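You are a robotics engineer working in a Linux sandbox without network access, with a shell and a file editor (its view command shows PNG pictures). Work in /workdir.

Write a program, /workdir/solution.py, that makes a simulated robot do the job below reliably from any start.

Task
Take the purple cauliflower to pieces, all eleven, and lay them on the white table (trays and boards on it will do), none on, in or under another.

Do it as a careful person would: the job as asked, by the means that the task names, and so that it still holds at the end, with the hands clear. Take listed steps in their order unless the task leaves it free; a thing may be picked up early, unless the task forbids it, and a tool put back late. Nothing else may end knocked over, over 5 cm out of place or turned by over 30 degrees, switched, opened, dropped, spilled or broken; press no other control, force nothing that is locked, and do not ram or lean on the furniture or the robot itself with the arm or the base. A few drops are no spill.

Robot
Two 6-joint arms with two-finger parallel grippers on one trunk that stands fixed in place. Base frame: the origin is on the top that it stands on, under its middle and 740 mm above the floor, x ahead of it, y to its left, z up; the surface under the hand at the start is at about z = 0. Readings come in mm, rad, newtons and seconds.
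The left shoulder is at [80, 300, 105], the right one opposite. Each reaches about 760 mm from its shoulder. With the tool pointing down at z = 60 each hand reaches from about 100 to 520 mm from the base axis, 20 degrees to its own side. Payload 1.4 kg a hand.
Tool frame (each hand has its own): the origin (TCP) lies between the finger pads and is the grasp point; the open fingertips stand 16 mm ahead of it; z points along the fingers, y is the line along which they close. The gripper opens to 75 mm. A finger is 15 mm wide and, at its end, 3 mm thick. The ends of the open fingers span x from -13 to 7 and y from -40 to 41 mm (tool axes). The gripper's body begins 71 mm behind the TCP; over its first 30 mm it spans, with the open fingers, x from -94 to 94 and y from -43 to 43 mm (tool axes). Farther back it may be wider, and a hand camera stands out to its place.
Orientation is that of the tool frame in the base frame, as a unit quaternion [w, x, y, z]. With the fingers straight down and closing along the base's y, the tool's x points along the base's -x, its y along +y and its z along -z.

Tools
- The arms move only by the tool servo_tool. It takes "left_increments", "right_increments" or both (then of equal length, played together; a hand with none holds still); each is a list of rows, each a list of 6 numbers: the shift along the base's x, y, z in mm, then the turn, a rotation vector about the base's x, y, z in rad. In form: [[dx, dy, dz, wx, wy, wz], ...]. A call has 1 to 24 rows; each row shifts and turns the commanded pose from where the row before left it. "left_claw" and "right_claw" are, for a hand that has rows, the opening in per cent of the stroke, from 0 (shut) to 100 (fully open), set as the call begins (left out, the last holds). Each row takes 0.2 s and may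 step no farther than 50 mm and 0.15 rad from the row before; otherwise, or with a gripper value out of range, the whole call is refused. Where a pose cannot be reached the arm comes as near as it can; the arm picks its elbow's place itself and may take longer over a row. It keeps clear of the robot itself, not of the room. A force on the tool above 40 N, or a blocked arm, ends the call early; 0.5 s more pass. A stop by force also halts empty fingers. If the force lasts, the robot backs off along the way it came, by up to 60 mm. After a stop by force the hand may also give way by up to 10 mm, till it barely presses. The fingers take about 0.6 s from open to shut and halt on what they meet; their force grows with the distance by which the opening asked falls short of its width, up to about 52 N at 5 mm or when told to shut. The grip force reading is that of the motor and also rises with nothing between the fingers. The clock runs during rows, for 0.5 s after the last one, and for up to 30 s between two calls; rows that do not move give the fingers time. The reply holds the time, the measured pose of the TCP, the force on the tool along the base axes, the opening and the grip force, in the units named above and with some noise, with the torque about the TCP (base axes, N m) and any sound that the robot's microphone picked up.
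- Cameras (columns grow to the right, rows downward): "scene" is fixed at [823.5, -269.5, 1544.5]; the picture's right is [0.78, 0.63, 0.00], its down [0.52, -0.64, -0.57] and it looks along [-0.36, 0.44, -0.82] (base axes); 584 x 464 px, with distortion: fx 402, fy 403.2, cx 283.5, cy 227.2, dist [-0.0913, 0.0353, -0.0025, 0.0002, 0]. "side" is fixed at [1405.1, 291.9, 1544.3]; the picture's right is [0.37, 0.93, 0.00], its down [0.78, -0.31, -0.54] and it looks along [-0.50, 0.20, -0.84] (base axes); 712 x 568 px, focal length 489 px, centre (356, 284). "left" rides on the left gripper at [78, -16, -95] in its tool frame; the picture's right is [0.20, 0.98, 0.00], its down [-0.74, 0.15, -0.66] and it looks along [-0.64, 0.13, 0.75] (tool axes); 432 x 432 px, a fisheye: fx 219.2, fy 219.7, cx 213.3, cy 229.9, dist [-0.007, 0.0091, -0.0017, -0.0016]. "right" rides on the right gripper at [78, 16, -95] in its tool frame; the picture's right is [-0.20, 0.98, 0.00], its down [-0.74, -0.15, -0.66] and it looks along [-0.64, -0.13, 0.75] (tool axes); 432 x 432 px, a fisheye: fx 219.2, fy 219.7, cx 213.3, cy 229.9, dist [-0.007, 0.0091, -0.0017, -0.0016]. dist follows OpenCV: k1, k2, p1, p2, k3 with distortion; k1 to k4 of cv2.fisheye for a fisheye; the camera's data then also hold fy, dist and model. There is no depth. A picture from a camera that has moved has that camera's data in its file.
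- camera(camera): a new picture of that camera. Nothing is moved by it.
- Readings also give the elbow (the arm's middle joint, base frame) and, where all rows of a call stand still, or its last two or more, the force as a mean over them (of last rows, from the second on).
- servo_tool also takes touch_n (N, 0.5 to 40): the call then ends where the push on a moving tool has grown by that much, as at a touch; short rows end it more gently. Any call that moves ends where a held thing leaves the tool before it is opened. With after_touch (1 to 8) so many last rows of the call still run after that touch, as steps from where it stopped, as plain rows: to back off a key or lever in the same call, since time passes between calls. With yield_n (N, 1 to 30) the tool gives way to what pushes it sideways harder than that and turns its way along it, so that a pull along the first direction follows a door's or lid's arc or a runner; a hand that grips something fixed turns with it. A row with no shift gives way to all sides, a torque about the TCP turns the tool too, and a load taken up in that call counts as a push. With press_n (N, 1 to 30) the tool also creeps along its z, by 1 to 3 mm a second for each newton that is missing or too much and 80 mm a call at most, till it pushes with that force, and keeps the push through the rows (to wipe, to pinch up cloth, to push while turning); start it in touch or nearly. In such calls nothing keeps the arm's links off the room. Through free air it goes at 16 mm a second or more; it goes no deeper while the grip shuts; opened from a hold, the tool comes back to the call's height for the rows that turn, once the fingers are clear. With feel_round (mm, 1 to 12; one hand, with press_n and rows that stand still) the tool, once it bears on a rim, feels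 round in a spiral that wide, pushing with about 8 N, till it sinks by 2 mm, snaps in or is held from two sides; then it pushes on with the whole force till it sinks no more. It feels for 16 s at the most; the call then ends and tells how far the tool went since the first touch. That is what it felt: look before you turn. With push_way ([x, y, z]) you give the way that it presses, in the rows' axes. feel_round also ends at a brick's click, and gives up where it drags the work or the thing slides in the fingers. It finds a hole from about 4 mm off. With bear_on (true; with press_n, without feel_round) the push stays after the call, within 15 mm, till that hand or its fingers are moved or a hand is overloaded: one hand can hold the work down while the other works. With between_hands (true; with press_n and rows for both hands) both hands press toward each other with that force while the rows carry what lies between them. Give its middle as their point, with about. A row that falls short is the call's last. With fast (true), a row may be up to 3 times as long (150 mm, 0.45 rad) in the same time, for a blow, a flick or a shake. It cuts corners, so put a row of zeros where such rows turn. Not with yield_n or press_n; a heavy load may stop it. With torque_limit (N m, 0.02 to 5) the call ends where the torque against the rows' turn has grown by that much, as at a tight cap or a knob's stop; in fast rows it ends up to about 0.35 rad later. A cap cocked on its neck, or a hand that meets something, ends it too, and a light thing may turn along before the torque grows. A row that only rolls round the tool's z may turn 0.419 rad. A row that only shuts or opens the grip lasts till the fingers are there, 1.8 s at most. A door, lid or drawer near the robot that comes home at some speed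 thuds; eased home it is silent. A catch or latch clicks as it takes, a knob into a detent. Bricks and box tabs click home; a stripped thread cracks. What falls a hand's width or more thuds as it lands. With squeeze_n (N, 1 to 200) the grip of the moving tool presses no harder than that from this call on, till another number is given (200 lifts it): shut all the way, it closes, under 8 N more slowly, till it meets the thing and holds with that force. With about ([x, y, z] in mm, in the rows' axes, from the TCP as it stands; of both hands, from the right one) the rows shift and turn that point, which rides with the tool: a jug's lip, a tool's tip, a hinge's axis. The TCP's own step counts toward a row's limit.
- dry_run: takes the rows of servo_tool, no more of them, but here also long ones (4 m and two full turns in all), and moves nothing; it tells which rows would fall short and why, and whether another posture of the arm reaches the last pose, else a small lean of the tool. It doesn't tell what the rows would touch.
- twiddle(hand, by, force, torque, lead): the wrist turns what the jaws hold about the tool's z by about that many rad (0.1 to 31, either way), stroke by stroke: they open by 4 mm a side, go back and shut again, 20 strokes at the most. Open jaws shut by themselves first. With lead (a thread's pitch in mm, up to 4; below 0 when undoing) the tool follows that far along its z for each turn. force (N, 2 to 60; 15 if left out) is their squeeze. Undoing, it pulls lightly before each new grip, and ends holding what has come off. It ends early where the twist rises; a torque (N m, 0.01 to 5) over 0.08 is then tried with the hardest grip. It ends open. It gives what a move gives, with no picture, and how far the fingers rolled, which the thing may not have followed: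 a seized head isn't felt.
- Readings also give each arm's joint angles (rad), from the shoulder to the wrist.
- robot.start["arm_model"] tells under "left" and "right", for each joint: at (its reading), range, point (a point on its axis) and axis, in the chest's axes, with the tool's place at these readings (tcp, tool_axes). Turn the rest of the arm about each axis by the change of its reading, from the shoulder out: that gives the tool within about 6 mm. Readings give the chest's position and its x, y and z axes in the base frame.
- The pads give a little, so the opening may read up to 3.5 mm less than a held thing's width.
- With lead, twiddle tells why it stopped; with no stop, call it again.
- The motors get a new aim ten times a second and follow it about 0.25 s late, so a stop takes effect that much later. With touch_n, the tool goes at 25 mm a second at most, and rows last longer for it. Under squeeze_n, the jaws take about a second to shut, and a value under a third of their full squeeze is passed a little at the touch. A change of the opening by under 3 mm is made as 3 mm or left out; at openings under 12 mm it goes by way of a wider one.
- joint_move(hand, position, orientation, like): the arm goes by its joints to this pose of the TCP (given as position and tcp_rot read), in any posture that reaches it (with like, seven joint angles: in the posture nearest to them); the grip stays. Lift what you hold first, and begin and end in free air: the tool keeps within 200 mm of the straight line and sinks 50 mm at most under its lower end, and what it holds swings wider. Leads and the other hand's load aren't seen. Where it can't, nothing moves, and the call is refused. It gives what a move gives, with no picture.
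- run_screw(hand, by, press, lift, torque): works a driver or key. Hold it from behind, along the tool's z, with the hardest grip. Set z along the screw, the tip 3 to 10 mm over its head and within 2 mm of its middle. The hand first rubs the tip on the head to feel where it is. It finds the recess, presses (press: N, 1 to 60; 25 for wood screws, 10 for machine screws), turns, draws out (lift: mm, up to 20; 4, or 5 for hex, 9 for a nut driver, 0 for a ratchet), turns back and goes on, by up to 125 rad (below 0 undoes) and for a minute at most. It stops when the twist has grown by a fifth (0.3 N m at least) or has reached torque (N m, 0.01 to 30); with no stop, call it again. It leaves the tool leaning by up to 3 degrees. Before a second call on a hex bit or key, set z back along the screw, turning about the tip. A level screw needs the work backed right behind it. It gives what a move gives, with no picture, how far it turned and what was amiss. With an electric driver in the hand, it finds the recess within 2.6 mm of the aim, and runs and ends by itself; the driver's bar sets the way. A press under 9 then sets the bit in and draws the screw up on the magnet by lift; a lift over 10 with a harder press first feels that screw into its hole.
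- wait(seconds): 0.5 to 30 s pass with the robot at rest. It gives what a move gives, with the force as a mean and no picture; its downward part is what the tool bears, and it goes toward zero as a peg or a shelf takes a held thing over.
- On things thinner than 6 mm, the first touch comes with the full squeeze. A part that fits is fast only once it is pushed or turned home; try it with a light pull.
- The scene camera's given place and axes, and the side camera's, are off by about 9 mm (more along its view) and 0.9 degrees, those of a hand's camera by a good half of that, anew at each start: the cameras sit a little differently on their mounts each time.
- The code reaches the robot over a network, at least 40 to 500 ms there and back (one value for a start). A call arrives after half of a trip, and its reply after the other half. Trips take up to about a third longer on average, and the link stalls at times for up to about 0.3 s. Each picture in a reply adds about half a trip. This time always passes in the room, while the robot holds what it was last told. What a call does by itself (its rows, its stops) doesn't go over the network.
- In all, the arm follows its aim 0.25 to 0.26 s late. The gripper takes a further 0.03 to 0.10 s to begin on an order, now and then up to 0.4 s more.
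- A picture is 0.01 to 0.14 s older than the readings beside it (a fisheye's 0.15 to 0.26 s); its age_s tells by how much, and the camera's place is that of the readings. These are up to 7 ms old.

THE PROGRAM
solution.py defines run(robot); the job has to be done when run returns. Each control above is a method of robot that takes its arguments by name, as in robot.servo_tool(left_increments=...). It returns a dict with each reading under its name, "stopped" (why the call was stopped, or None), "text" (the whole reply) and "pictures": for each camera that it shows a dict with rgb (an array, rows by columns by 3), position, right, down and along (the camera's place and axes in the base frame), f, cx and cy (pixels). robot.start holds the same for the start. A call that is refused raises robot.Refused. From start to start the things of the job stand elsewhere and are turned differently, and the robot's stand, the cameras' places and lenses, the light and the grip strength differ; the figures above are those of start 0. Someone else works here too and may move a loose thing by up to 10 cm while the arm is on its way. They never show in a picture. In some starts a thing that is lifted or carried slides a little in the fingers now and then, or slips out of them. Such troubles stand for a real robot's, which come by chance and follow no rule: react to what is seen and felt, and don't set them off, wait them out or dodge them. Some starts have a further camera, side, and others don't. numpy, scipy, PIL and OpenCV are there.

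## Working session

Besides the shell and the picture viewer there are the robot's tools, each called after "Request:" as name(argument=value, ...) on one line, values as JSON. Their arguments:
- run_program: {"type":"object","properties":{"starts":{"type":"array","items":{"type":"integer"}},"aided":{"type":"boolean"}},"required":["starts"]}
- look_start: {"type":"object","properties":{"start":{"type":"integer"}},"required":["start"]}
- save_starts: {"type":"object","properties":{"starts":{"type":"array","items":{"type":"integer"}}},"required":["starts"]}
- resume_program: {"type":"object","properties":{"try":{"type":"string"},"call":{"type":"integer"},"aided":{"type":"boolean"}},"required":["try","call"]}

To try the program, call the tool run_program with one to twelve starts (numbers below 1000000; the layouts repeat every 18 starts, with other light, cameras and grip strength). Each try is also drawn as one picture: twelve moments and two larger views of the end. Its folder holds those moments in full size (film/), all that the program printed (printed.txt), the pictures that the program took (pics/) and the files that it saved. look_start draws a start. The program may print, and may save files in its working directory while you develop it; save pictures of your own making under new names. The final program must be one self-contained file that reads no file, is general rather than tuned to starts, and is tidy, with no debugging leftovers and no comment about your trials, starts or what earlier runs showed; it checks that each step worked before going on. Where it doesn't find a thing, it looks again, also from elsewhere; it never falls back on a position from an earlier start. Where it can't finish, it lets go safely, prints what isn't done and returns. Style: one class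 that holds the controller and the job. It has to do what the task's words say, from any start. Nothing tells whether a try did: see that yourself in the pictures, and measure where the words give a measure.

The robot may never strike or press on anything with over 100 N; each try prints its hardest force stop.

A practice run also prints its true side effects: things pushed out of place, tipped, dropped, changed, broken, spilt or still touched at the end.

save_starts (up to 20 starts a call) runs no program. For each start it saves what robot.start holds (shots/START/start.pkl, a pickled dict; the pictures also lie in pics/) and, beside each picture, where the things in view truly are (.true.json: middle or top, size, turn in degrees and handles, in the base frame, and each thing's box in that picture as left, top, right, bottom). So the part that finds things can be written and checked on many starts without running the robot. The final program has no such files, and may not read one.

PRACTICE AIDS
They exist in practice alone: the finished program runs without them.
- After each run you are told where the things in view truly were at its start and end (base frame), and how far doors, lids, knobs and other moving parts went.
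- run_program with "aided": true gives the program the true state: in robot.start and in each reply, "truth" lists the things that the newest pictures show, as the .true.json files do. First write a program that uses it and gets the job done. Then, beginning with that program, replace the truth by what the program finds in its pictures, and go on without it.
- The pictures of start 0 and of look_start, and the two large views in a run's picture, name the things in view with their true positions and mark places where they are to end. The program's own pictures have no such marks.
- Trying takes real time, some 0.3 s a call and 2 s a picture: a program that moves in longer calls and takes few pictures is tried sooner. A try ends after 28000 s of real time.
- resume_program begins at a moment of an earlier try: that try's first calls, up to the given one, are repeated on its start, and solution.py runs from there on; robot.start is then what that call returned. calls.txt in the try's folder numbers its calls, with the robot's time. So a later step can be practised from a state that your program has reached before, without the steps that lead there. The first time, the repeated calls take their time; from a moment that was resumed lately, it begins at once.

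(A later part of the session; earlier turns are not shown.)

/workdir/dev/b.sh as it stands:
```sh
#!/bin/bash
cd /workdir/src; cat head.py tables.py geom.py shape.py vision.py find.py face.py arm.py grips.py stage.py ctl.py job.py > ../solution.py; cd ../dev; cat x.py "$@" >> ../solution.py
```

```bash
cd /workdir/src && sed -n 1,260p job.py
```

```text
    # -- finding things on the table

    def patches(self, hand):
        """The place and the size of each purple thing that a hand sees lying on the table, the largest first."""
        view, camera = self.picture(hand)
        eye, found = camera[:3, 3], []
        loads = [apply(self.tool(each), self.load[each]) for each in HANDS if len(self.load[each])]
        for blob in blobs(view, 25):
            spot = at_height(view, camera, blob.mean(0), 30)
            carried = any(norm(np.cross(points - eye, unit(spot - eye)), axis=1).min() < 35 for points in loads)
            if not carried and 40 < spot[0] < 760 and abs(spot[1]) < 440 and norm(spot - eye) < 3 * (eye[2] - 30):
                found.append((spot, len(blob) * (norm(spot - eye) / view.focal[0]) ** 2))
        return sorted(found, key=lambda item: -item[1])

    def look_down(self, hand, target):
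        """Takes an empty hand over a point of the table. Returns the patches that it sees."""
        self.travel(hand, self.eye_pose(hand, np.array([*target, 0.0]), 330), **{hand + '_claw': 100})
        return self.patches(hand)

    def room_at(self, spots):
        """How far places on the table are from the nearest loose piece."""
        return cdist(np.atleast_2d(spots)[:, :2], self.laid + [[-999, 0]]).min(1)

    def room_by_head(self, spots):
        """How far places on the table are from the middle of the head, if that lies there."""
        middle = apply(self.head['left'], [20, -37, 0])[:2] if self.head and not self.carrier else [-999, 0]
        return norm(np.atleast_2d(spots)[:, :2] - middle, axis=1)

    def identify(self, hand, spot, side):
        """Looks closely at a purple thing. True if it is the head, whose pose is then noted."""
        self.travel(hand, self.eye_pose(hand, spot, 215, side))
        view, camera = self.picture(hand)
        near = [blob for blob in blobs(view, 150) if norm(at_height(view, camera, blob.mean(0), spot[2]) - spot) < 130]
        if not near:
            return False
        board = find_board(view, camera, spot) if 'D' in self.parts else None
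        if board is not None:
            self.tray = board
            if (np.abs(apply(inv(board), at_height(view, camera, near[0].mean(0), 55))) - BOARD)[:2].max() > -30:
                board = None
        rests = [pose(BOARD * Z)] if board is not None else resting_poses(self.parts)
        T, B, score = recognise(view, camera, near[0], self.parts, rests, board)
        if score < 0.5:
            return False
        self.head = dict.fromkeys(HANDS, camera @ T)
        if B is not None:
            self.board = dict.fromkeys(HANDS, camera @ B)
        self.calibrate(hand)
        return True

    def compare(self, hand):
        """Has the other hand look at the head that one hand has just seen."""
        other, earlier = OTHER[hand], self.sighting(hand)
        self.park(hand)
        spot = apply(self.head[other], [20, -30, 35])
        self.travel(other, self.eye_pose(other, spot, 215))
        if self.follow(other, (20, 0.12), count=True):
            self.calibrate(other, earlier)
        self.tray = self.board.get(other, self.tray)

    def search(self):
        """Looks over the table, from more and more places, until the head is recognised."""
        for target, side in (((300, 0), 0), ((450, 130), 0.7), ((450, -130), -0.7), ((230, 150), -0.7), ((230, -150), 0.7)):
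            hand = HANDS[target[1] < 0]
            self.park(OTHER[hand])
            found = [spot for spot, size in self.look_down(hand, target) if size > 2600 or self.room_at(spot) > 60]
            for spot in found[:2]:
                if norm(spot - self.arm[hand].points[0]) > 580:
                    self.park(hand)
                    hand = OTHER[hand]
                if self.identify(hand, spot, side):
                    return None if self.pairs else self.compare(hand)
        raise Trouble('the head is not to be found')

    # -- taking hold

    def awkward(self, hand, head, grip, play=0.0):
        """How hard it is for an arm to come to a grip on a head that lies on the table, and to rock the tool there."""
        T = head @ grip.pose
        poses = [back(T, 60), pose(45 * Z) @ T] + [T @ about(TIP, [tilt * grip.side, rock, 0])
                                                   for tilt in (0, -play) for rock in (-play, play)]
        angles, margin = posture(self.arm[hand], np.array(poses))
        points = apply(np.array(poses[:3]), hand_points(grip.gap, self.nominal[hand][:3, 3]))
        top = min(apply(head, SHAPE.bodies[name].points)[:, 2].min() for name in self.parts)
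        fingers = np.arange(points.shape[1]) < len(finger_points(0))
        room = min(points[:, fingers, 2].min() - top + 14, points[:, ~fingers, 2].min() - top, elbow_room(points).min(),
                   elbow_room(forward(self.arm[hand], angles)[1][:, 2:]).min() - 30)
        return grip.fault + (max(0, 0.2 - margin.min()) / 0.06) ** 2 + (max(0, 14 - room) / 2) ** 2

    def choose(self, head, grips, play=0.0):
        """The cost, the hand and the grip that suit a lying head best."""
        return min(((self.awkward(hand, head, grip, play) + self.random.uniform(0, 0.1 + 0.5 * self.failures[grip.name]), hand, grip)
                    for hand in HANDS for grip in grips), key=lambda choice: choice[0])

    def approach(self, hand, grip, short=10):
        """Brings open fingers to just short of a grip on the head, looking on the way."""
        expected = self.head[hand] @ grip.pose
        self.travel(hand, self.nearest(hand, back(expected, (70 if self.carrier else 50) + short)), **{hand + '_claw': grip.gap / 0.75})
        face = grip.name == CORE
        if not self.follow(hand, (16, 0.1), face, count=True):
            if self.loose and self.parts == grip.name + CORE:
                self.note_parts(CORE)
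            raise Trouble('the head is not where it was')
        surprise = np.array(apart(expected, self.head[hand] @ grip.pose))
        self.calibrate(hand)
        if grip.name not in self.parts + STEM or (surprise > [55, 0.35]).any():
            raise Trouble('the head is not as it was')
        for distance in (25 + short, short):
            self.settle(hand, self.head[hand] @ back(grip.pose, distance), 1.0, 2)
            self.follow(hand, (4, 0.04), face)
        self.settle(hand, self.head[hand] @ back(grip.pose, short), 0.7, 3)

    def brace(self, hands):
        """Notes how hands that have the head stand before they are loaded."""
        self.stance = {hand: SimpleNamespace(tool=self.tool(hand), head=self.head[hand], sag=self.sag(hand)) for hand in hands}

    def exert(self, worker, force, point, tools=None):
        """Has a hand exert a force at a point, both in the head's frame, and the other one, if it holds, bear it."""
        paths = {}
        for hand, stance in self.stance.items():
            poses = tools if tools and hand == worker else [stance.tool]
            push = stance.head[:3, :3] @ force * (1 if hand == worker else -1)
            aims = [self.loaded(hand, T, push, apply(inv(T) @ stance.head, point), stance.sag) for T in poses]
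            paths[hand] = [between(self.aim[hand], aims[0], 0.5)] + aims
        return self.play(paths, 2)

    def work_in(self, hand, grip, force, rock=0.0, tilt=0.0):
        """Pushes the finger that stands in a seam deeper, rocking it in the seam's plane and tilted against the floret."""
        stance, tip = self.stance[hand], TIP + grip.side * Y * (self.gap(hand) / 2 + 1.5)
        point = apply(inv(self.head[hand]) @ self.tool(hand), tip)
        axes = (stance.head @ grip.pose)[:3, :3] @ rot(tilt * grip.side * X)
        turns = [axes @ rot(rock * share * Y) for share in [0] + [1, 0, -1, 0] * 2 * (rock > 0)]
        way = grip.pose[:3, 2] if self.carrier else unit(grip.pose[:3, 2] * [0.4, 0.8, 1])
        self.exert(hand, force * way, point, [pose(apply(stance.head, point) - R @ tip, R) for R in turns])

    def touch(self, hand, grip):
        """Shuts a hand lightly on the head."""
        self.approach(hand, grip, 24 if grip.name == CORE else 10)
        self.brace([hand] + [self.carrier] * bool(self.carrier))
        self.line(hand, self.offset(hand, self.head[hand] @ grip.pose), 4)
        if grip.push and self.carrier:
            self.work_in(hand, grip, 5)
        elif grip.push:
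            for _ in range(4):
                before = self.tool(hand)
                self.line(hand, back(self.aim[hand], -3.5), 4)
                if (inv(before) @ self.tool(hand))[2, 3] < 1.5:
                    break
        else:
            self.settle(hand, self.head[hand] @ grip.pose, 1.5, 2)
        self.jaws(hand, 0, 8, squeeze_n=7)
        if self.gap(hand) < 12:
            raise Trouble('the fingers met nothing')

    def take(self, hand, grip):
        """Shuts a hand firmly on a floret or on the core."""
        self.touch(hand, grip)
        if grip.push > 5:
            self.work_in(hand, grip, grip.push, rock=0.14)
        self.jaws(hand, 0, 4, squeeze_n=17)
        if grip.push:
            self.work_in(hand, grip, 0)
        self.jaws(hand, 0, 6, squeeze_n=min(28, BRUISE - abs(grip.pose[2, 1]) * PULL / 2) if grip.name in FLORETS else 52)
        pulling = self.held == CORE and not self.loose
        if self.gap(hand) < (GRIPS[grip.name][-1] - self.failures[grip.name] if pulling else 12):
            raise Trouble('the grip is too shallow')

    def let_go(self, hand):
        """Opens a hand and draws it back."""
        self.jaws(hand, self.gap(hand) + 22, 4)
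        self.load[hand] = np.empty((0, 3))
        self.line(hand, back(self.aim[hand], 55), 12)

    def points_on(self, hand, name):
        """Points on a part of the head, in a tool's frame."""
        return apply(inv(self.tool(hand)) @ self.head[hand], SHAPE.bodies[CORE if name == STEM else name].points)

    def raise_up(self, hand, name):
        """Lifts what a hand has taken of the lying head. True if the whole head came along, False if one floret did."""
        lying, board, parts, points = dict(self.head), self.board, self.parts, self.points_on(hand, name)
        self.carry(hand, name)
        self.line(hand, pose(45 * Z) @ self.aim[hand], 7)
        rise = self.head[hand][2, 3] - lying[hand][2, 3]
        if self.gap(hand) > 10:
            seen = self.follow(hand, (8, 0.1), guesses=[lying[hand]])
            came = apply(self.head[hand], root_of(name))[2] - apply(lying[hand], root_of(name))[2] > rise / 2
            if name == STEM or (came if seen else not self.loose):
                return True
        self.carry(None)
        self.head, self.board = lying, board
        if self.gap(hand) <= 10:
            raise Trouble('the fingers slid off')
        self.note_parts(parts.replace(name, ''))
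        self.load[hand] = points
        return False

    # -- the first floret, which is pried off as the head lies

    def turn_head(self):
        """Drags the head round to where an arm can pry at it better."""
        grips, choices = grips_on('D', self.parts, (0, -0.2, 0.2, -0.4, 0.4, -0.6, 0.6, -0.8, 0.8)), []
        middle = apply(self.head['left'], [20, -37, 0])
        centre = self.tray[:3, 3] if self.board else middle
        shift = (centre + np.clip([300, 0, 0] - centre, -28, 28) - middle) * [1, 1, 0]
        for angle in np.radians([*range(-120, 0, 20), *range(20, 121, 20)]):
            motions = [pose(share * shift) @ about(middle, share * angle * Z) for share in np.linspace(0, 1, 11)]
            after = min(self.choose(motions[-1] @ self.head['left'], grips[:6], 0.2)[0], 30)
            for hand, grip in itertools.product(HANDS, grips):
                during = max(self.awkward(hand, M @ self.head[hand], grip) for M in motions[::5]) - 0.7 * grip.fault
                choices.append((during + after + abs(angle), hand, grip, motions))
        _, hand, grip, motions = min(choices, key=lambda choice: choice[0])
        self.park(OTHER[hand])
        self.touch(hand, grip)
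        self.work_in(hand, grip, 2)
        self.play({hand: [M @ self.aim[hand] for M in motions]}, 2)
        self.let_go(hand)
        self.head = dict.fromkeys(HANDS, motions[-1] @ self.head[hand])
        if not self.follow(hand, (12, 0.15)):
            raise Trouble('the head is not where it should be')

    def pry_off(self):
        """Wedges a finger in beside the topmost floret until that comes loose, and lays it down."""
        cost, hand, grip = self.choose(self.head['left'], grips_on('D', self.parts)[:6], 0.2)
        if cost > 3 + 2 * self.failures['D']:
            self.failures['D'] += 1
            return self.turn_head()
        self.park(OTHER[hand])
        self.touch(hand, grip)
        self.work_in(hand, grip, grip.push, rock=0.16)
        start = inv(self.tool(hand)) @ self.head[hand]
        for force, tilt in ((12, 0.05), (12, 0.1), (13, 0.15), (14, 0.2), (16, 0.2), (18, 0.25), (20, 0.25)):
            self.work_in(hand, grip, force, rock=0.18, tilt=tilt)
            slid = apply(self.tool(hand) @ start, grip.tip) - apply(self.head[hand], grip.tip + 7 * Y)
            if self.loose:
                self.exert(hand, 0 * Z, grip.tip, [self.tool(hand)])
                self.jaws(hand, 0, 6, squeeze_n=12)
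            if self.loose or self.gap(hand) < 12 or norm(slid[:2]) > 55:
                break
            if force > 13:
                self.work_in(hand, grip, 3, tilt=tilt)
                self.jaws(hand, self.gap(hand) + 8, 4)
            self.jaws(hand, 0, 5 if force > 13 else 1, squeeze_n=7)
        self.head = dict.fromkeys(HANDS, pose(slid * [1, 1, 0]) @ self.head[hand])
        self.exert(hand, 0 * Z, grip.tip, [self.tool(hand)])
        if not self.raise_up(hand, 'D'):
            return self.lay(hand)
        self.loose = 0
        self.line(hand, pose(-45 * Z) @ self.aim[hand], 7, touch_n=8)
        self.carry(None)
        raise Trouble('the topmost floret is still fast')

    # -- the other florets, which one hand pulls off while the other holds the core

    def present(self, grips, pull=0):
        """Takes the head to where the free hand can best take one of some grips and pull there. Returns that grip."""
        carrier, free = self.carrier, OTHER[self.carrier]
        self.head[free] = self.head[carrier]
        hold, faults = inv(self.head[carrier]) @ self.tool(carrier), []
        holding = apply(hold, hand_points(self.gap(carrier) + 8, self.nominal[carrier][:3, 3]))
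```

```bash
cd /workdir/src && sed -n 261,500p job.py; cat run.py; cat ../dev/x.py ../dev/f2.py ../dev/f3.py
```

```text
        for grip in grips:
            coming = hand_points(grip.gap, self.nominal[free][:3, 3])
            room = min(cdist(apply(back(grip.pose, way), coming), holding).min() for way in (-grip.push, 15, 40))
            faults.append(grip.fault + (max(0, 16 - room) / 4) ** 2 + self.random.uniform(0, self.failures[grip.name]))
        T, pick, _ = stage([self.arm[carrier], self.arm[free]], hold, np.array([grip.pose for grip in grips]), np.array(faults),
                           root_of(grips[0].name), pull, Z if self.held == CORE else 25 * self.head[carrier][2, :3], self.random,
                           self.angles(carrier))
        goal = self.nearest(carrier, T @ hold)
        if self.clearance(carrier, posture(self.arm[carrier], goal)[0], self.others(carrier)) < 15:
            self.park(free)
        self.travel(carrier, goal)
        self.settle(carrier, goal, 3, 2)
        if self.held != CORE:
            swung = [self.tool(carrier) @ about(TIP, angle * Y) @ inv(self.tool(carrier)) for angle in (-0.5, -0.25, 0.25, 0.5)]
            if not self.follow(carrier, (8, 0.15)):
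                self.follow(carrier, (8, 0.15), guesses=[swing @ self.head[carrier] for swing in swung])
        self.head[free] = self.head[carrier]
        return grips[pick]

    def pick_up(self, name):
        """Lifts the head by the floret that is next, or else by its stem."""
        cost, hand, grip = self.choose(self.head['left'], grips_on(name, self.parts) + stem_grips(self.parts))
        if cost > 40:
            raise Trouble('the head is out of reach')
        self.park(OTHER[hand])
        self.take(hand, grip)
        if not self.raise_up(hand, grip.name):
            self.lay(hand)

    def holds_well(self, hand, leeway=1.0):
        """Whether a hand is seen and felt to have the core as it should."""
        seen = self.follow(hand, (5, 0.12), face=True)
        off = inv(core_grip(hand).pose) @ inv(self.head[hand]) @ self.tool(hand)
        off = np.r_[self.gap(hand) - 36.8, apply(off, TIP) - TIP, rotvec(off)]
        return seen and (np.abs(off) < leeway * np.array([2.2, 4.5, 9, 4, 0.16, 0.18, 0.14])).all()

    def secure(self, hand):
        """Renews the hold on the core until it is sound; the other hand has the head meanwhile."""
        for _ in range(2):
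            if self.loose or self.gap(OTHER[hand]) < 12:
                break
            self.jaws(hand, 50, 4)
            for _ in range(2):
                self.follow(hand, (4, 0.08), face=True)
                self.settle(hand, self.head[hand] @ core_grip(hand).pose, 1.5, 2)
            self.jaws(hand, 0, 7, squeeze_n=10)
            self.jaws(hand, 0, 5, squeeze_n=52)
            if self.holds_well(hand):
                break
        if not 30 < self.gap(hand) < 43:
            raise Trouble('the hold on the core is not sound')
        self.carry(hand, CORE)

    def hand_over(self):
        """Has the free hand take the core, and the other one let go."""
        giver, hand = self.carrier, OTHER[self.carrier]
        self.take(hand, self.present([core_grip(hand)]))
        if not self.holds_well(hand):
            self.secure(hand)
        if self.loose and self.held in FLORETS:
            name = self.held
            self.carry(hand, CORE)
            return self.pull_off(giver, name)
        self.carry(hand, CORE)
        self.let_go(giver)

    def pull(self, worker, name):
        """Pulls the hands apart along the head's z, harder and harder. True if a floret has come away."""
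        self.brace(HANDS)
        root, grip = root_of(name), inv(self.head[worker]) @ self.tool(worker)
        roots = {hand: apply(inv(stance.tool) @ stance.head, root) for hand, stance in self.stance.items()}
        out = unit((root - HEART) * [1, 1, 0])

        def parted():
            return norm(apply(inv(self.head[worker]) @ self.tool(worker) @ inv(grip), root) - root)

        def wiggle(force):
            turns = [self.stance[worker].head @ about(root, 0.15 * way) @ grip for way in (Z, -Z, X, -X, Y, -Y, 0 * Z)]
            return self.exert(worker, force * (Z + 0.3 * out), root, turns)

        loose = 0
        for force, aside in [(force, 0) for force in (8, 14, 17, 19, 21, 23, 25, PULL)] + [(PULL - 2, way) for way in (0.3, -0.3)]:
            for hand, stance in self.stance.items():
                given = pose(apply(self.tool(hand), roots[hand]) - apply(stance.head, root))
                stance.tool, stance.head = given @ stance.tool, given @ stance.head
            free = self.exert(worker, force * (Z + (aside + 0.3 * (name == 'E')) * out), root)
            for light in (10, 14) if self.loose > loose else ():
                free = free and (parted() > 40 or wiggle(light))
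            loose = self.loose
            if not free:
                self.play({worker: [self.aim[worker]]}, 3)
            if not free or parted() > 40 or min(map(self.gap, HANDS)) < 8:
                break
        if parted() > (40 if self.loose else 110):
            return True
        if free:
            self.exert(worker, 0 * Z, root)
        return False

    def pull_off(self, worker, name):
        """Pulls off the floret that a hand has taken, and lays it down."""
        holder = OTHER[worker]
        points, head = self.points_on(worker, name), inv(self.tool(worker)) @ self.head[worker]
        parted = self.pull(worker, name)
        if self.gap(worker) < 8:
            raise Trouble('the floret slipped out of the fingers')
        if self.gap(holder) < 15:
            self.head = dict.fromkeys(HANDS, self.tool(worker) @ head)
            self.carry(worker, name)
            if not self.loose or self.follow(worker, (8, 0.1)):
                raise Trouble('the core slipped out of the fingers')
            self.carry(None)
            self.head = {}
        elif not parted:
            raise Trouble('the floret does not come off')
        self.note_parts(self.parts.replace(name, ''))
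        self.load[worker] = points
        self.carry(self.carrier, self.held)
        self.lay(worker)

    def pick_off(self, name):
        """Takes a floret off the head that is held by its core."""
        holder, worker = self.carrier, OTHER[self.carrier]
        sound = self.holds_well(holder, 1.5) and self.failures[name] % 3 < 2
        self.take(worker, self.present(grips_on(name, self.parts), PULL))
        if not sound and not self.loose:
            self.carry(worker, name)
            self.secure(holder)
        self.pull_off(worker, name)

    # -- laying down

    def free_place(self, hand):
        """A pose of the tool in which what it holds rests on the table or the board, apart from all else."""
        arm, others, points = self.arm[hand], self.others(hand), self.load[hand]
        spots = self.random.uniform([150, -260], [590, 260], (2500, 2))
        edge = (np.abs(apply(inv(self.tray), np.c_[spots, np.zeros(len(spots))])) - BOARD)[:, :2].max(1)
        out = unit(np.c_[spots - arm.points[0][:2], np.zeros(len(spots))])
        lean = self.random.uniform(0.1, 0.6, (len(spots), 1))
        R = frame(np.sin(lean) * out - np.cos(lean) * Z, np.cross(out, Z) * self.random.choice([-1, 1], (len(spots), 1)))
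        T = pose(np.c_[spots - (R @ points.mean(0))[:, :2], BOARD[2] * (edge < 0) - (points @ R[:, 2].T).min(0)], R)
        angles, margin = posture(arm, T)
        room = self.room_at(spots) - 25 * (np.ptp(points, axis=0).max() > 75)
        room = np.minimum(room, self.room_by_head(spots) - 70)
        cost = ((np.maximum(0, 110 - room) / 15) ** 2 + (np.maximum(0, 45 - np.abs(edge)) / 20) ** 2 + (edge < 0)
                + (np.maximum(0, 0.25 - np.minimum(margin, posture(arm, pose(70 * Z) @ T)[1])) / 0.05) ** 2
                + room.clip(0, 200) / 100 + norm(spots - [450, 1.2 * arm.points[0][1]], axis=1) / 200
                + 0.2 * np.abs(angles - self.angles(hand))[:, 5] - lean[:, 0])
        for i in np.argsort(cost)[:400]:
            if min(self.clearance(hand, posture(arm, P)[0], others, floor=-99) for P in (T[i], pose(70 * Z) @ T[i])) > 25:
                return T[i]
        raise Trouble('no free place on the table')

    def lay(self, hand):
        """Lays what a hand holds on a free place."""
        for _ in range(3):
            place = self.free_place(hand)
            self.travel(hand, pose(70 * Z) @ place)
            strays = [spot[:2] for spot, _ in self.patches(hand) if self.room_at(spot) > 45 and self.room_by_head(spot) > 90]
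            self.laid += strays
            if cdist(strays + [[-999, 0]], [apply(place, self.load[hand].mean(0))[:2]]).min() > 75:
                break
        self.settle(hand, pose(25 * Z) @ place, 3, 2)
        for _ in range(2):
            if self.tool(hand)[2, 3] > place[2, 3] + 6:
                self.line(hand, self.offset(hand, pose(-6 * Z) @ place), 5, touch_n=6)
        self.laid.append(apply(self.tool(hand), self.load[hand].mean(0))[:2])
        self.jaws(hand, self.gap(hand) + 30, 4)
        self.load[hand] = np.empty((0, 3))
        self.line(hand, pose(30 * Z) @ back(self.aim[hand], 45), 15)

    # -- the job

    def recover(self):
        """After a step that failed, finds out what the hands still have and frees the empty ones."""
        if self.carrier and self.gap(self.carrier) < 8:
            self.carry(None)
        for hand in HANDS:
            if hand != self.carrier and (self.gap(hand) < 8 or not len(self.load[hand])) and self.gap(hand) < 73:
                self.let_go(hand)
                self.park(hand)
        if not self.carrier:
            self.head = {}

    def unload(self):
        """Has the hand that carries the head, or what is left of it, take it for a piece to lay down."""
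        hand, points = self.carrier, self.load[self.carrier]
        self.park(OTHER[hand])
        self.carry(None)
        self.head, self.load[hand] = {}, points

    def step(self, name):
        """Does what is next on the way to having a part lie loose on the table."""
        laden = [hand for hand in HANDS if hand != self.carrier and len(self.load[hand])]
        if laden:
            self.lay(laden[0])
        elif name == CORE:
            self.unload()
        elif not self.head:
            self.search()
        elif self.held == CORE:
            self.pick_off(name)
        elif self.carrier:
            self.hand_over()
        elif name == 'D':
            self.pry_off()
        else:
            self.pick_up(name)

    @staticmethod
    def attempt(action, *arguments):
        """Does something. False if it ran into trouble."""
        try:
            action(*arguments)
            return True
        except Trouble as trouble:
            print('Trouble:', trouble)
            return False

    def work(self):
        """Takes the florets off one by one, then lays the core down. One that fails again and again ends the job."""
        while self.failures[CORE] < TRIES:
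            name = next((name for name in GRIPS if name in self.parts), CORE)
            name = name if self.failures[name] < TRIES else CORE
            if name == CORE and not any(map(len, self.load.values())):
                break
            if not self.attempt(self.step, name):
                self.failures[name] += 1
                self.attempt(self.recover)
        for hand in HANDS:
            self.attempt(self.park, hand)
        if self.parts != CORE:
            print(f'Not done: {len(self.parts) - 1} florets are still on the core.')


def run(robot):
    Cook(robot).work()
import pickle,time,traceback,os
np.set_printoptions(suppress=True,precision=1,linewidth=200)
SHOTS=[];FOL=[];VERB=[0]
def heard(r): return ' '.join(l[6:] for l in r.get('text','').split('\n') if l.startswith('heard'))
def ii(v): return ','.join('%d'%round(x) for x in v)
def ff(v): return ','.join('%.2f'%x for x in v)
class Done(BaseException): pass
class Dev(Cook):
    def __init__(s,robot,state=None):
        s.n=0;s.stop=None;s.last=''
        if state:
            s.__dict__.update(pickle.load(open('/workdir/dev/st/%s.pkl'%state,'rb')));s.robot=robot;s.now.update({k:v for k,v in robot.start.items() if k!='pictures'});s.stop=None;s.key=state.rsplit('_',1)[0]+'r';s.failures.setdefault('S',0);s.__dict__.setdefault('loose',0);s.__dict__.setdefault('renewed',0)
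            if 'by_core' in s.__dict__: s.held=CORE if s.__dict__.pop('by_core') else getattr(s,'held',None) if s.carrier else None
        else:
            Cook.__init__(s,robot);s.key='%s%d'%(TAG,int(abs(robot.start['pictures']['scene']['position'][0]*10))%10000)
        print('key',s.key)
    def p(s,*a): print(*a,end=' | ')
    def call(s,control,**a):
        s.n+=1;r=Cook.call(s,control,**a)
        if r.get('stopped') and 'as much as was asked' not in r['stopped']: s.p('STOP',r['stopped'][11:].split(';')[0][:110].replace('the ',''))
        if heard(r): s.p('<%s>'%heard(r).strip())
        return r
    def keep(s,name=None):
        os.makedirs('/workdir/dev/st',exist_ok=True)
        pickle.dump({k:v for k,v in s.__dict__.items() if k not in('robot','seen','stop','now')}|{'now':{k:v for k,v in s.now.items() if k!='pictures'}},open('/workdir/dev/st/%s_%s.pkl'%(s.key,name or s.n),'wb'))
    def step(s,name):
        s.keep();print('\n@%d t%d %s:'%(s.n,s.now['time'],s.parts),end=' ')
        if s.stop and s.stop(s): raise Done
        return Cook.step(s,name)
    def picture(s,h):
        s.seen=Cook.picture(s,h);return s.seen
    def follow(s,h,*a,**k):
        old=s.head[h];parts=s.parts;ob=s.board.get(h);r=Cook.follow(s,h,*a,**k);FOL.append(dict(good=r,q={x:s.angles(x) for x in HANDS},tools={x:s.tool(x) for x in HANDS},heads=dict(s.head),carrier=s.carrier,sag={x:s.sag(x) for x in HANDS},n=s.n,h=h,old=old,new=s.head[h],board=ob,parts=parts,a=a,k=k,cam=s.seen[1],score=SC[0],tool=s.tool(h),pic=s.now['pictures'][h]));d=inv(old)@s.head[h];c=[20,-30,30];e=norm(apply(d,c)-c)
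        if VERB[0]>1 or not r or k.get('guesses') or e>(25 if k.get('count') else 6): s.p('see',h[0],'%.2f'%SC[0],ii(apply(d,c)-c),'%d°'%np.degrees(norm(rotvec(d))),'' if r else 'BAD')
        if parts!=s.parts: s.p('CENSUS',s.parts)
        if VERB[0]>1 or not r or parts!=s.parts: s.shot(h,'%d'%s.n)
        return r
    def identify(s,h,spot,side):
        r=Cook.identify(s,h,spot,side);s.p('id',h[0],ii(spot),r,'%.2f'%SC[1],*((ii(s.head[h][:3,3]),'yaw%d'%np.degrees(np.arctan2(s.head[h][1,0],s.head[h][0,0])),'up',ff(s.head[h][2,:3])) if r else ()));s.shot(h,'id%d'%s.n);return r
    def shot(s,h,text=''):
        view,cam=s.seen;im=view.soft.clip(0,255).astype(np.uint8)[...,::-1].copy();c=np.array([216,216])
        if h in s.head:
            T=inv(cam)@s.head[h];m=render(view,T,s.parts)[0];cv2.drawContours(im,cv2.findContours((m>0.5).astype(np.uint8),cv2.RETR_LIST,cv2.CHAIN_APPROX_NONE)[0],-1,(0,255,0),1)
            c=project(view,apply(T,np.mean([SHAPE.bodies[n].middle for n in s.parts],0))).astype(int).clip(135,297)
            if inv(T)[1,3]>0:
                for q in project(view,apply(T,face_edges(s.parts)[0])): cv2.circle(im,tuple(q.astype(int).tolist()),0,(0,0,255),-1)
        im=im[c[1]-135:c[1]+135,c[0]-135:c[0]+135].copy();cv2.putText(im,'%s %s %.2f'%(h[0],text,SC[0]),(3,14),0,0.5,(0,0,255),1);SHOTS.append(im)
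    def calibrate(s,h,e=None):
        Cook.calibrate(s,h,e)
        if e or VERB[0]>1: s.p('cal',*(ii(np.degrees(s.ideal[x].home-s.arm[x].home)) for x in HANDS),'mount',*('%d:%s'%(len(s.mounts[x]),ii(s.mount[x][:3,3]-s.nominal[x][:3,3])) for x in HANDS))
    def tips(s,h,grip=None):
        T=inv(s.head[h])@s.tool(h);k=(grip.side if grip else -1)*Y*(s.gap(h)/2+1.5)
        return '%s/%s g%.0f'%(ii(apply(T,TIP+k)),ii(apply(T,TIP-k)),s.gap(h))
    def choose(s,*a):
        r=Cook.choose(s,*a);s.chosen=r[0];return r
    def touch(s,h,grip):
        s.p(grip.name+h[0],'f%.1f s%d'%(grip.fault,grip.side)+('' if s.carrier else ' c%.0f'%s.chosen));Cook.touch(s,h,grip);s.p(s.tips(h,grip))
    def take(s,h,grip):
        Cook.take(s,h,grip)
        if VERB[0]>1 and grip.name!=CORE:
            old=dict(s.head);s.follow(h,(5,.05));s.shot(h,grip.name);s.p('took',s.tips(h,grip));s.head=old
        else: s.p('g%.0f'%s.gap(h))
    def work_in(s,h,grip,force,rock=0.,tilt=0.):
        Cook.work_in(s,h,grip,force,rock,tilt)
        if VERB[0]>1 and grip.name!='D':
            old=dict(s.head);s.p('w%d'%force,s.tips(h,grip));s.follow(h,(4,.04));s.p('=',s.tips(h,grip));s.head=old
        if grip.name=='D' and rock: s.p('w%d'%force,s.tips(h,grip).split('/')[0],'g%.0f'%s.gap(h))
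    def turn_head(s): s.p('TURN');Cook.turn_head(s);s.p('yaw%d'%np.degrees(np.arctan2(s.head['left'][1,0],s.head['left'][0,0])))
    def present(s,*a):
        r=Cook.present(s,*a);T=s.head[s.carrier];s.p('st%.0f'%SC[2],ii(T[:3,3]),'up%.1f'%T[2,2]);return r
    def secure(s,h): s.p('SECURE');Cook.secure(s,h)
    def exert(s,h,f,pt,tools=None):
        r=Cook.exert(s,h,f,pt,tools);s.forces=getattr(s,'forces',[(0,0,0)])[-1:]+[(norm(f),norm(s.force(h)),tools is not None)];return r
    def pull(s,h,root):
        r=Cook.pull(s,h,root);s.p('pull',r,'F%d (%d:%d)%s'%(s.forces[-1][0],*s.forces[-2][:2],' wig'*s.forces[-1][2]),'g%.0f,%.0f'%(s.gap(h),s.gap(OTHER[h])))
        return r
    def holds_well(s,h,*a):
        r=Cook.holds_well(s,h,*a);off=inv(core_grip(h).pose)@inv(s.head[h])@s.tool(h);s.p('hold' if r else 'HOLD','%.2f'%SC[0],ii(apply(off,TIP)-TIP),ii(np.degrees(rotvec(off)))+'°','g%.1f'%s.gap(h))
        if VERB[0]: s.shot(h,'hold%d'%s.n)
        return r
    def attempt(s,*a): return Cook.attempt(*a)
    def patches(s,h):
        r=Cook.patches(s,h);new=[ii(p[:2]) for p,_ in r if s.room_at(p)>45 and s.room_by_head(p)>90]
        if new: s.p('new',*new)
        return r
    def lay(s,h):
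        Cook.lay(s,h);s.p('lay',ii(s.laid[-1]))
SC=[0,0,0]
def _wrap(f,i,k):
    def g(*a,**kw):
        r=f(*a,**kw);SC[k]=r[i];return r
    return g
track=_wrap(track,2,0);track_face=_wrap(track_face,1,0);recognise=_wrap(recognise,2,1);stage=_wrap(stage,2,2)
def go(g,stop=None,f=None):
    g.stop=stop;t=time.process_time()
    try: (f or g.work)()
    except Done: pass
    except Exception: print('\nCRASH',traceback.format_exc()[-700:])
    print('\nEND @%d t%d cpu%d'%(g.n,g.now['time'],time.process_time()-t),g.parts);ims=SHOTS[-24:];cols=6
    while ims and len(ims)%cols: ims.append(0*ims[0])
    if ims: cv2.imwrite('/workdir/tmp/m_%s.png'%g.key,np.vstack([np.hstack(ims[i:i+cols]) for i in range(0,len(ims),cols)]))
    pickle.dump(FOL,open('/workdir/tmp/f_%s.pkl'%g.key,'wb'))
    print('\n'*2500)
def at_follow(robot,state,n,file=None):
    g=Dev(robot,state);r=[r for r in pickle.load(open('/workdir/tmp/%s.pkl'%(file or 'f_'+state.split('_')[0]),'rb')) if r['n']==n][0]
    for h in HANDS: g.told[h]=g.reading(h);g.aim[h]=g.tool(h);g.head[h]=g.tool(h)@inv(r['tools'][h])@r['heads'][h]
    g.parts=r['parts'];return g
def wrench(g,h,root):
    H=g.head[h];f=g.force(h);m=1000*np.array(g.now[h+'_moment'])+np.cross(g.tool(h)[:3,3]-apply(H,root),f)
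    return H[:3,:3].T@f,H[:3,:3].T@m
TAG='d'
def run(robot):
    VERB[0]=1;g=Dev(robot);go(g,lambda s:sum(s.failures.values())>7)
TAG='d'
def run(robot):
    g=at_follow(robot,'d8455_192',214,'keep_d8455');root=root_of('B');VERB[0]=1
    def f():
        for s in (30,34,38): g.jaws('right',0,10,squeeze_n=s);print(s,g.gap('right'),g.now['right_gripper_force'],g.pops)
    go(g,f=f)
```

```bash
cd /workdir && bash dev/b.sh f2.py && python dev/mock.py 1 12 0 2>&1 | grep -v '^$' | tail -5 | cut -c1-200
```

```text
@236 t512 ACK: st8 460,16,372 up0.8 | C l f0.4 s1  | lay 259,-55 | 
@254 t555 AK: st6 376,20,225 up0.7 | A l f0.0 s-1  | lay 152,-81 | 
@274 t601 K: 
@276 t609 K: lay 336,-173 | 
end K t626 cpu14
```

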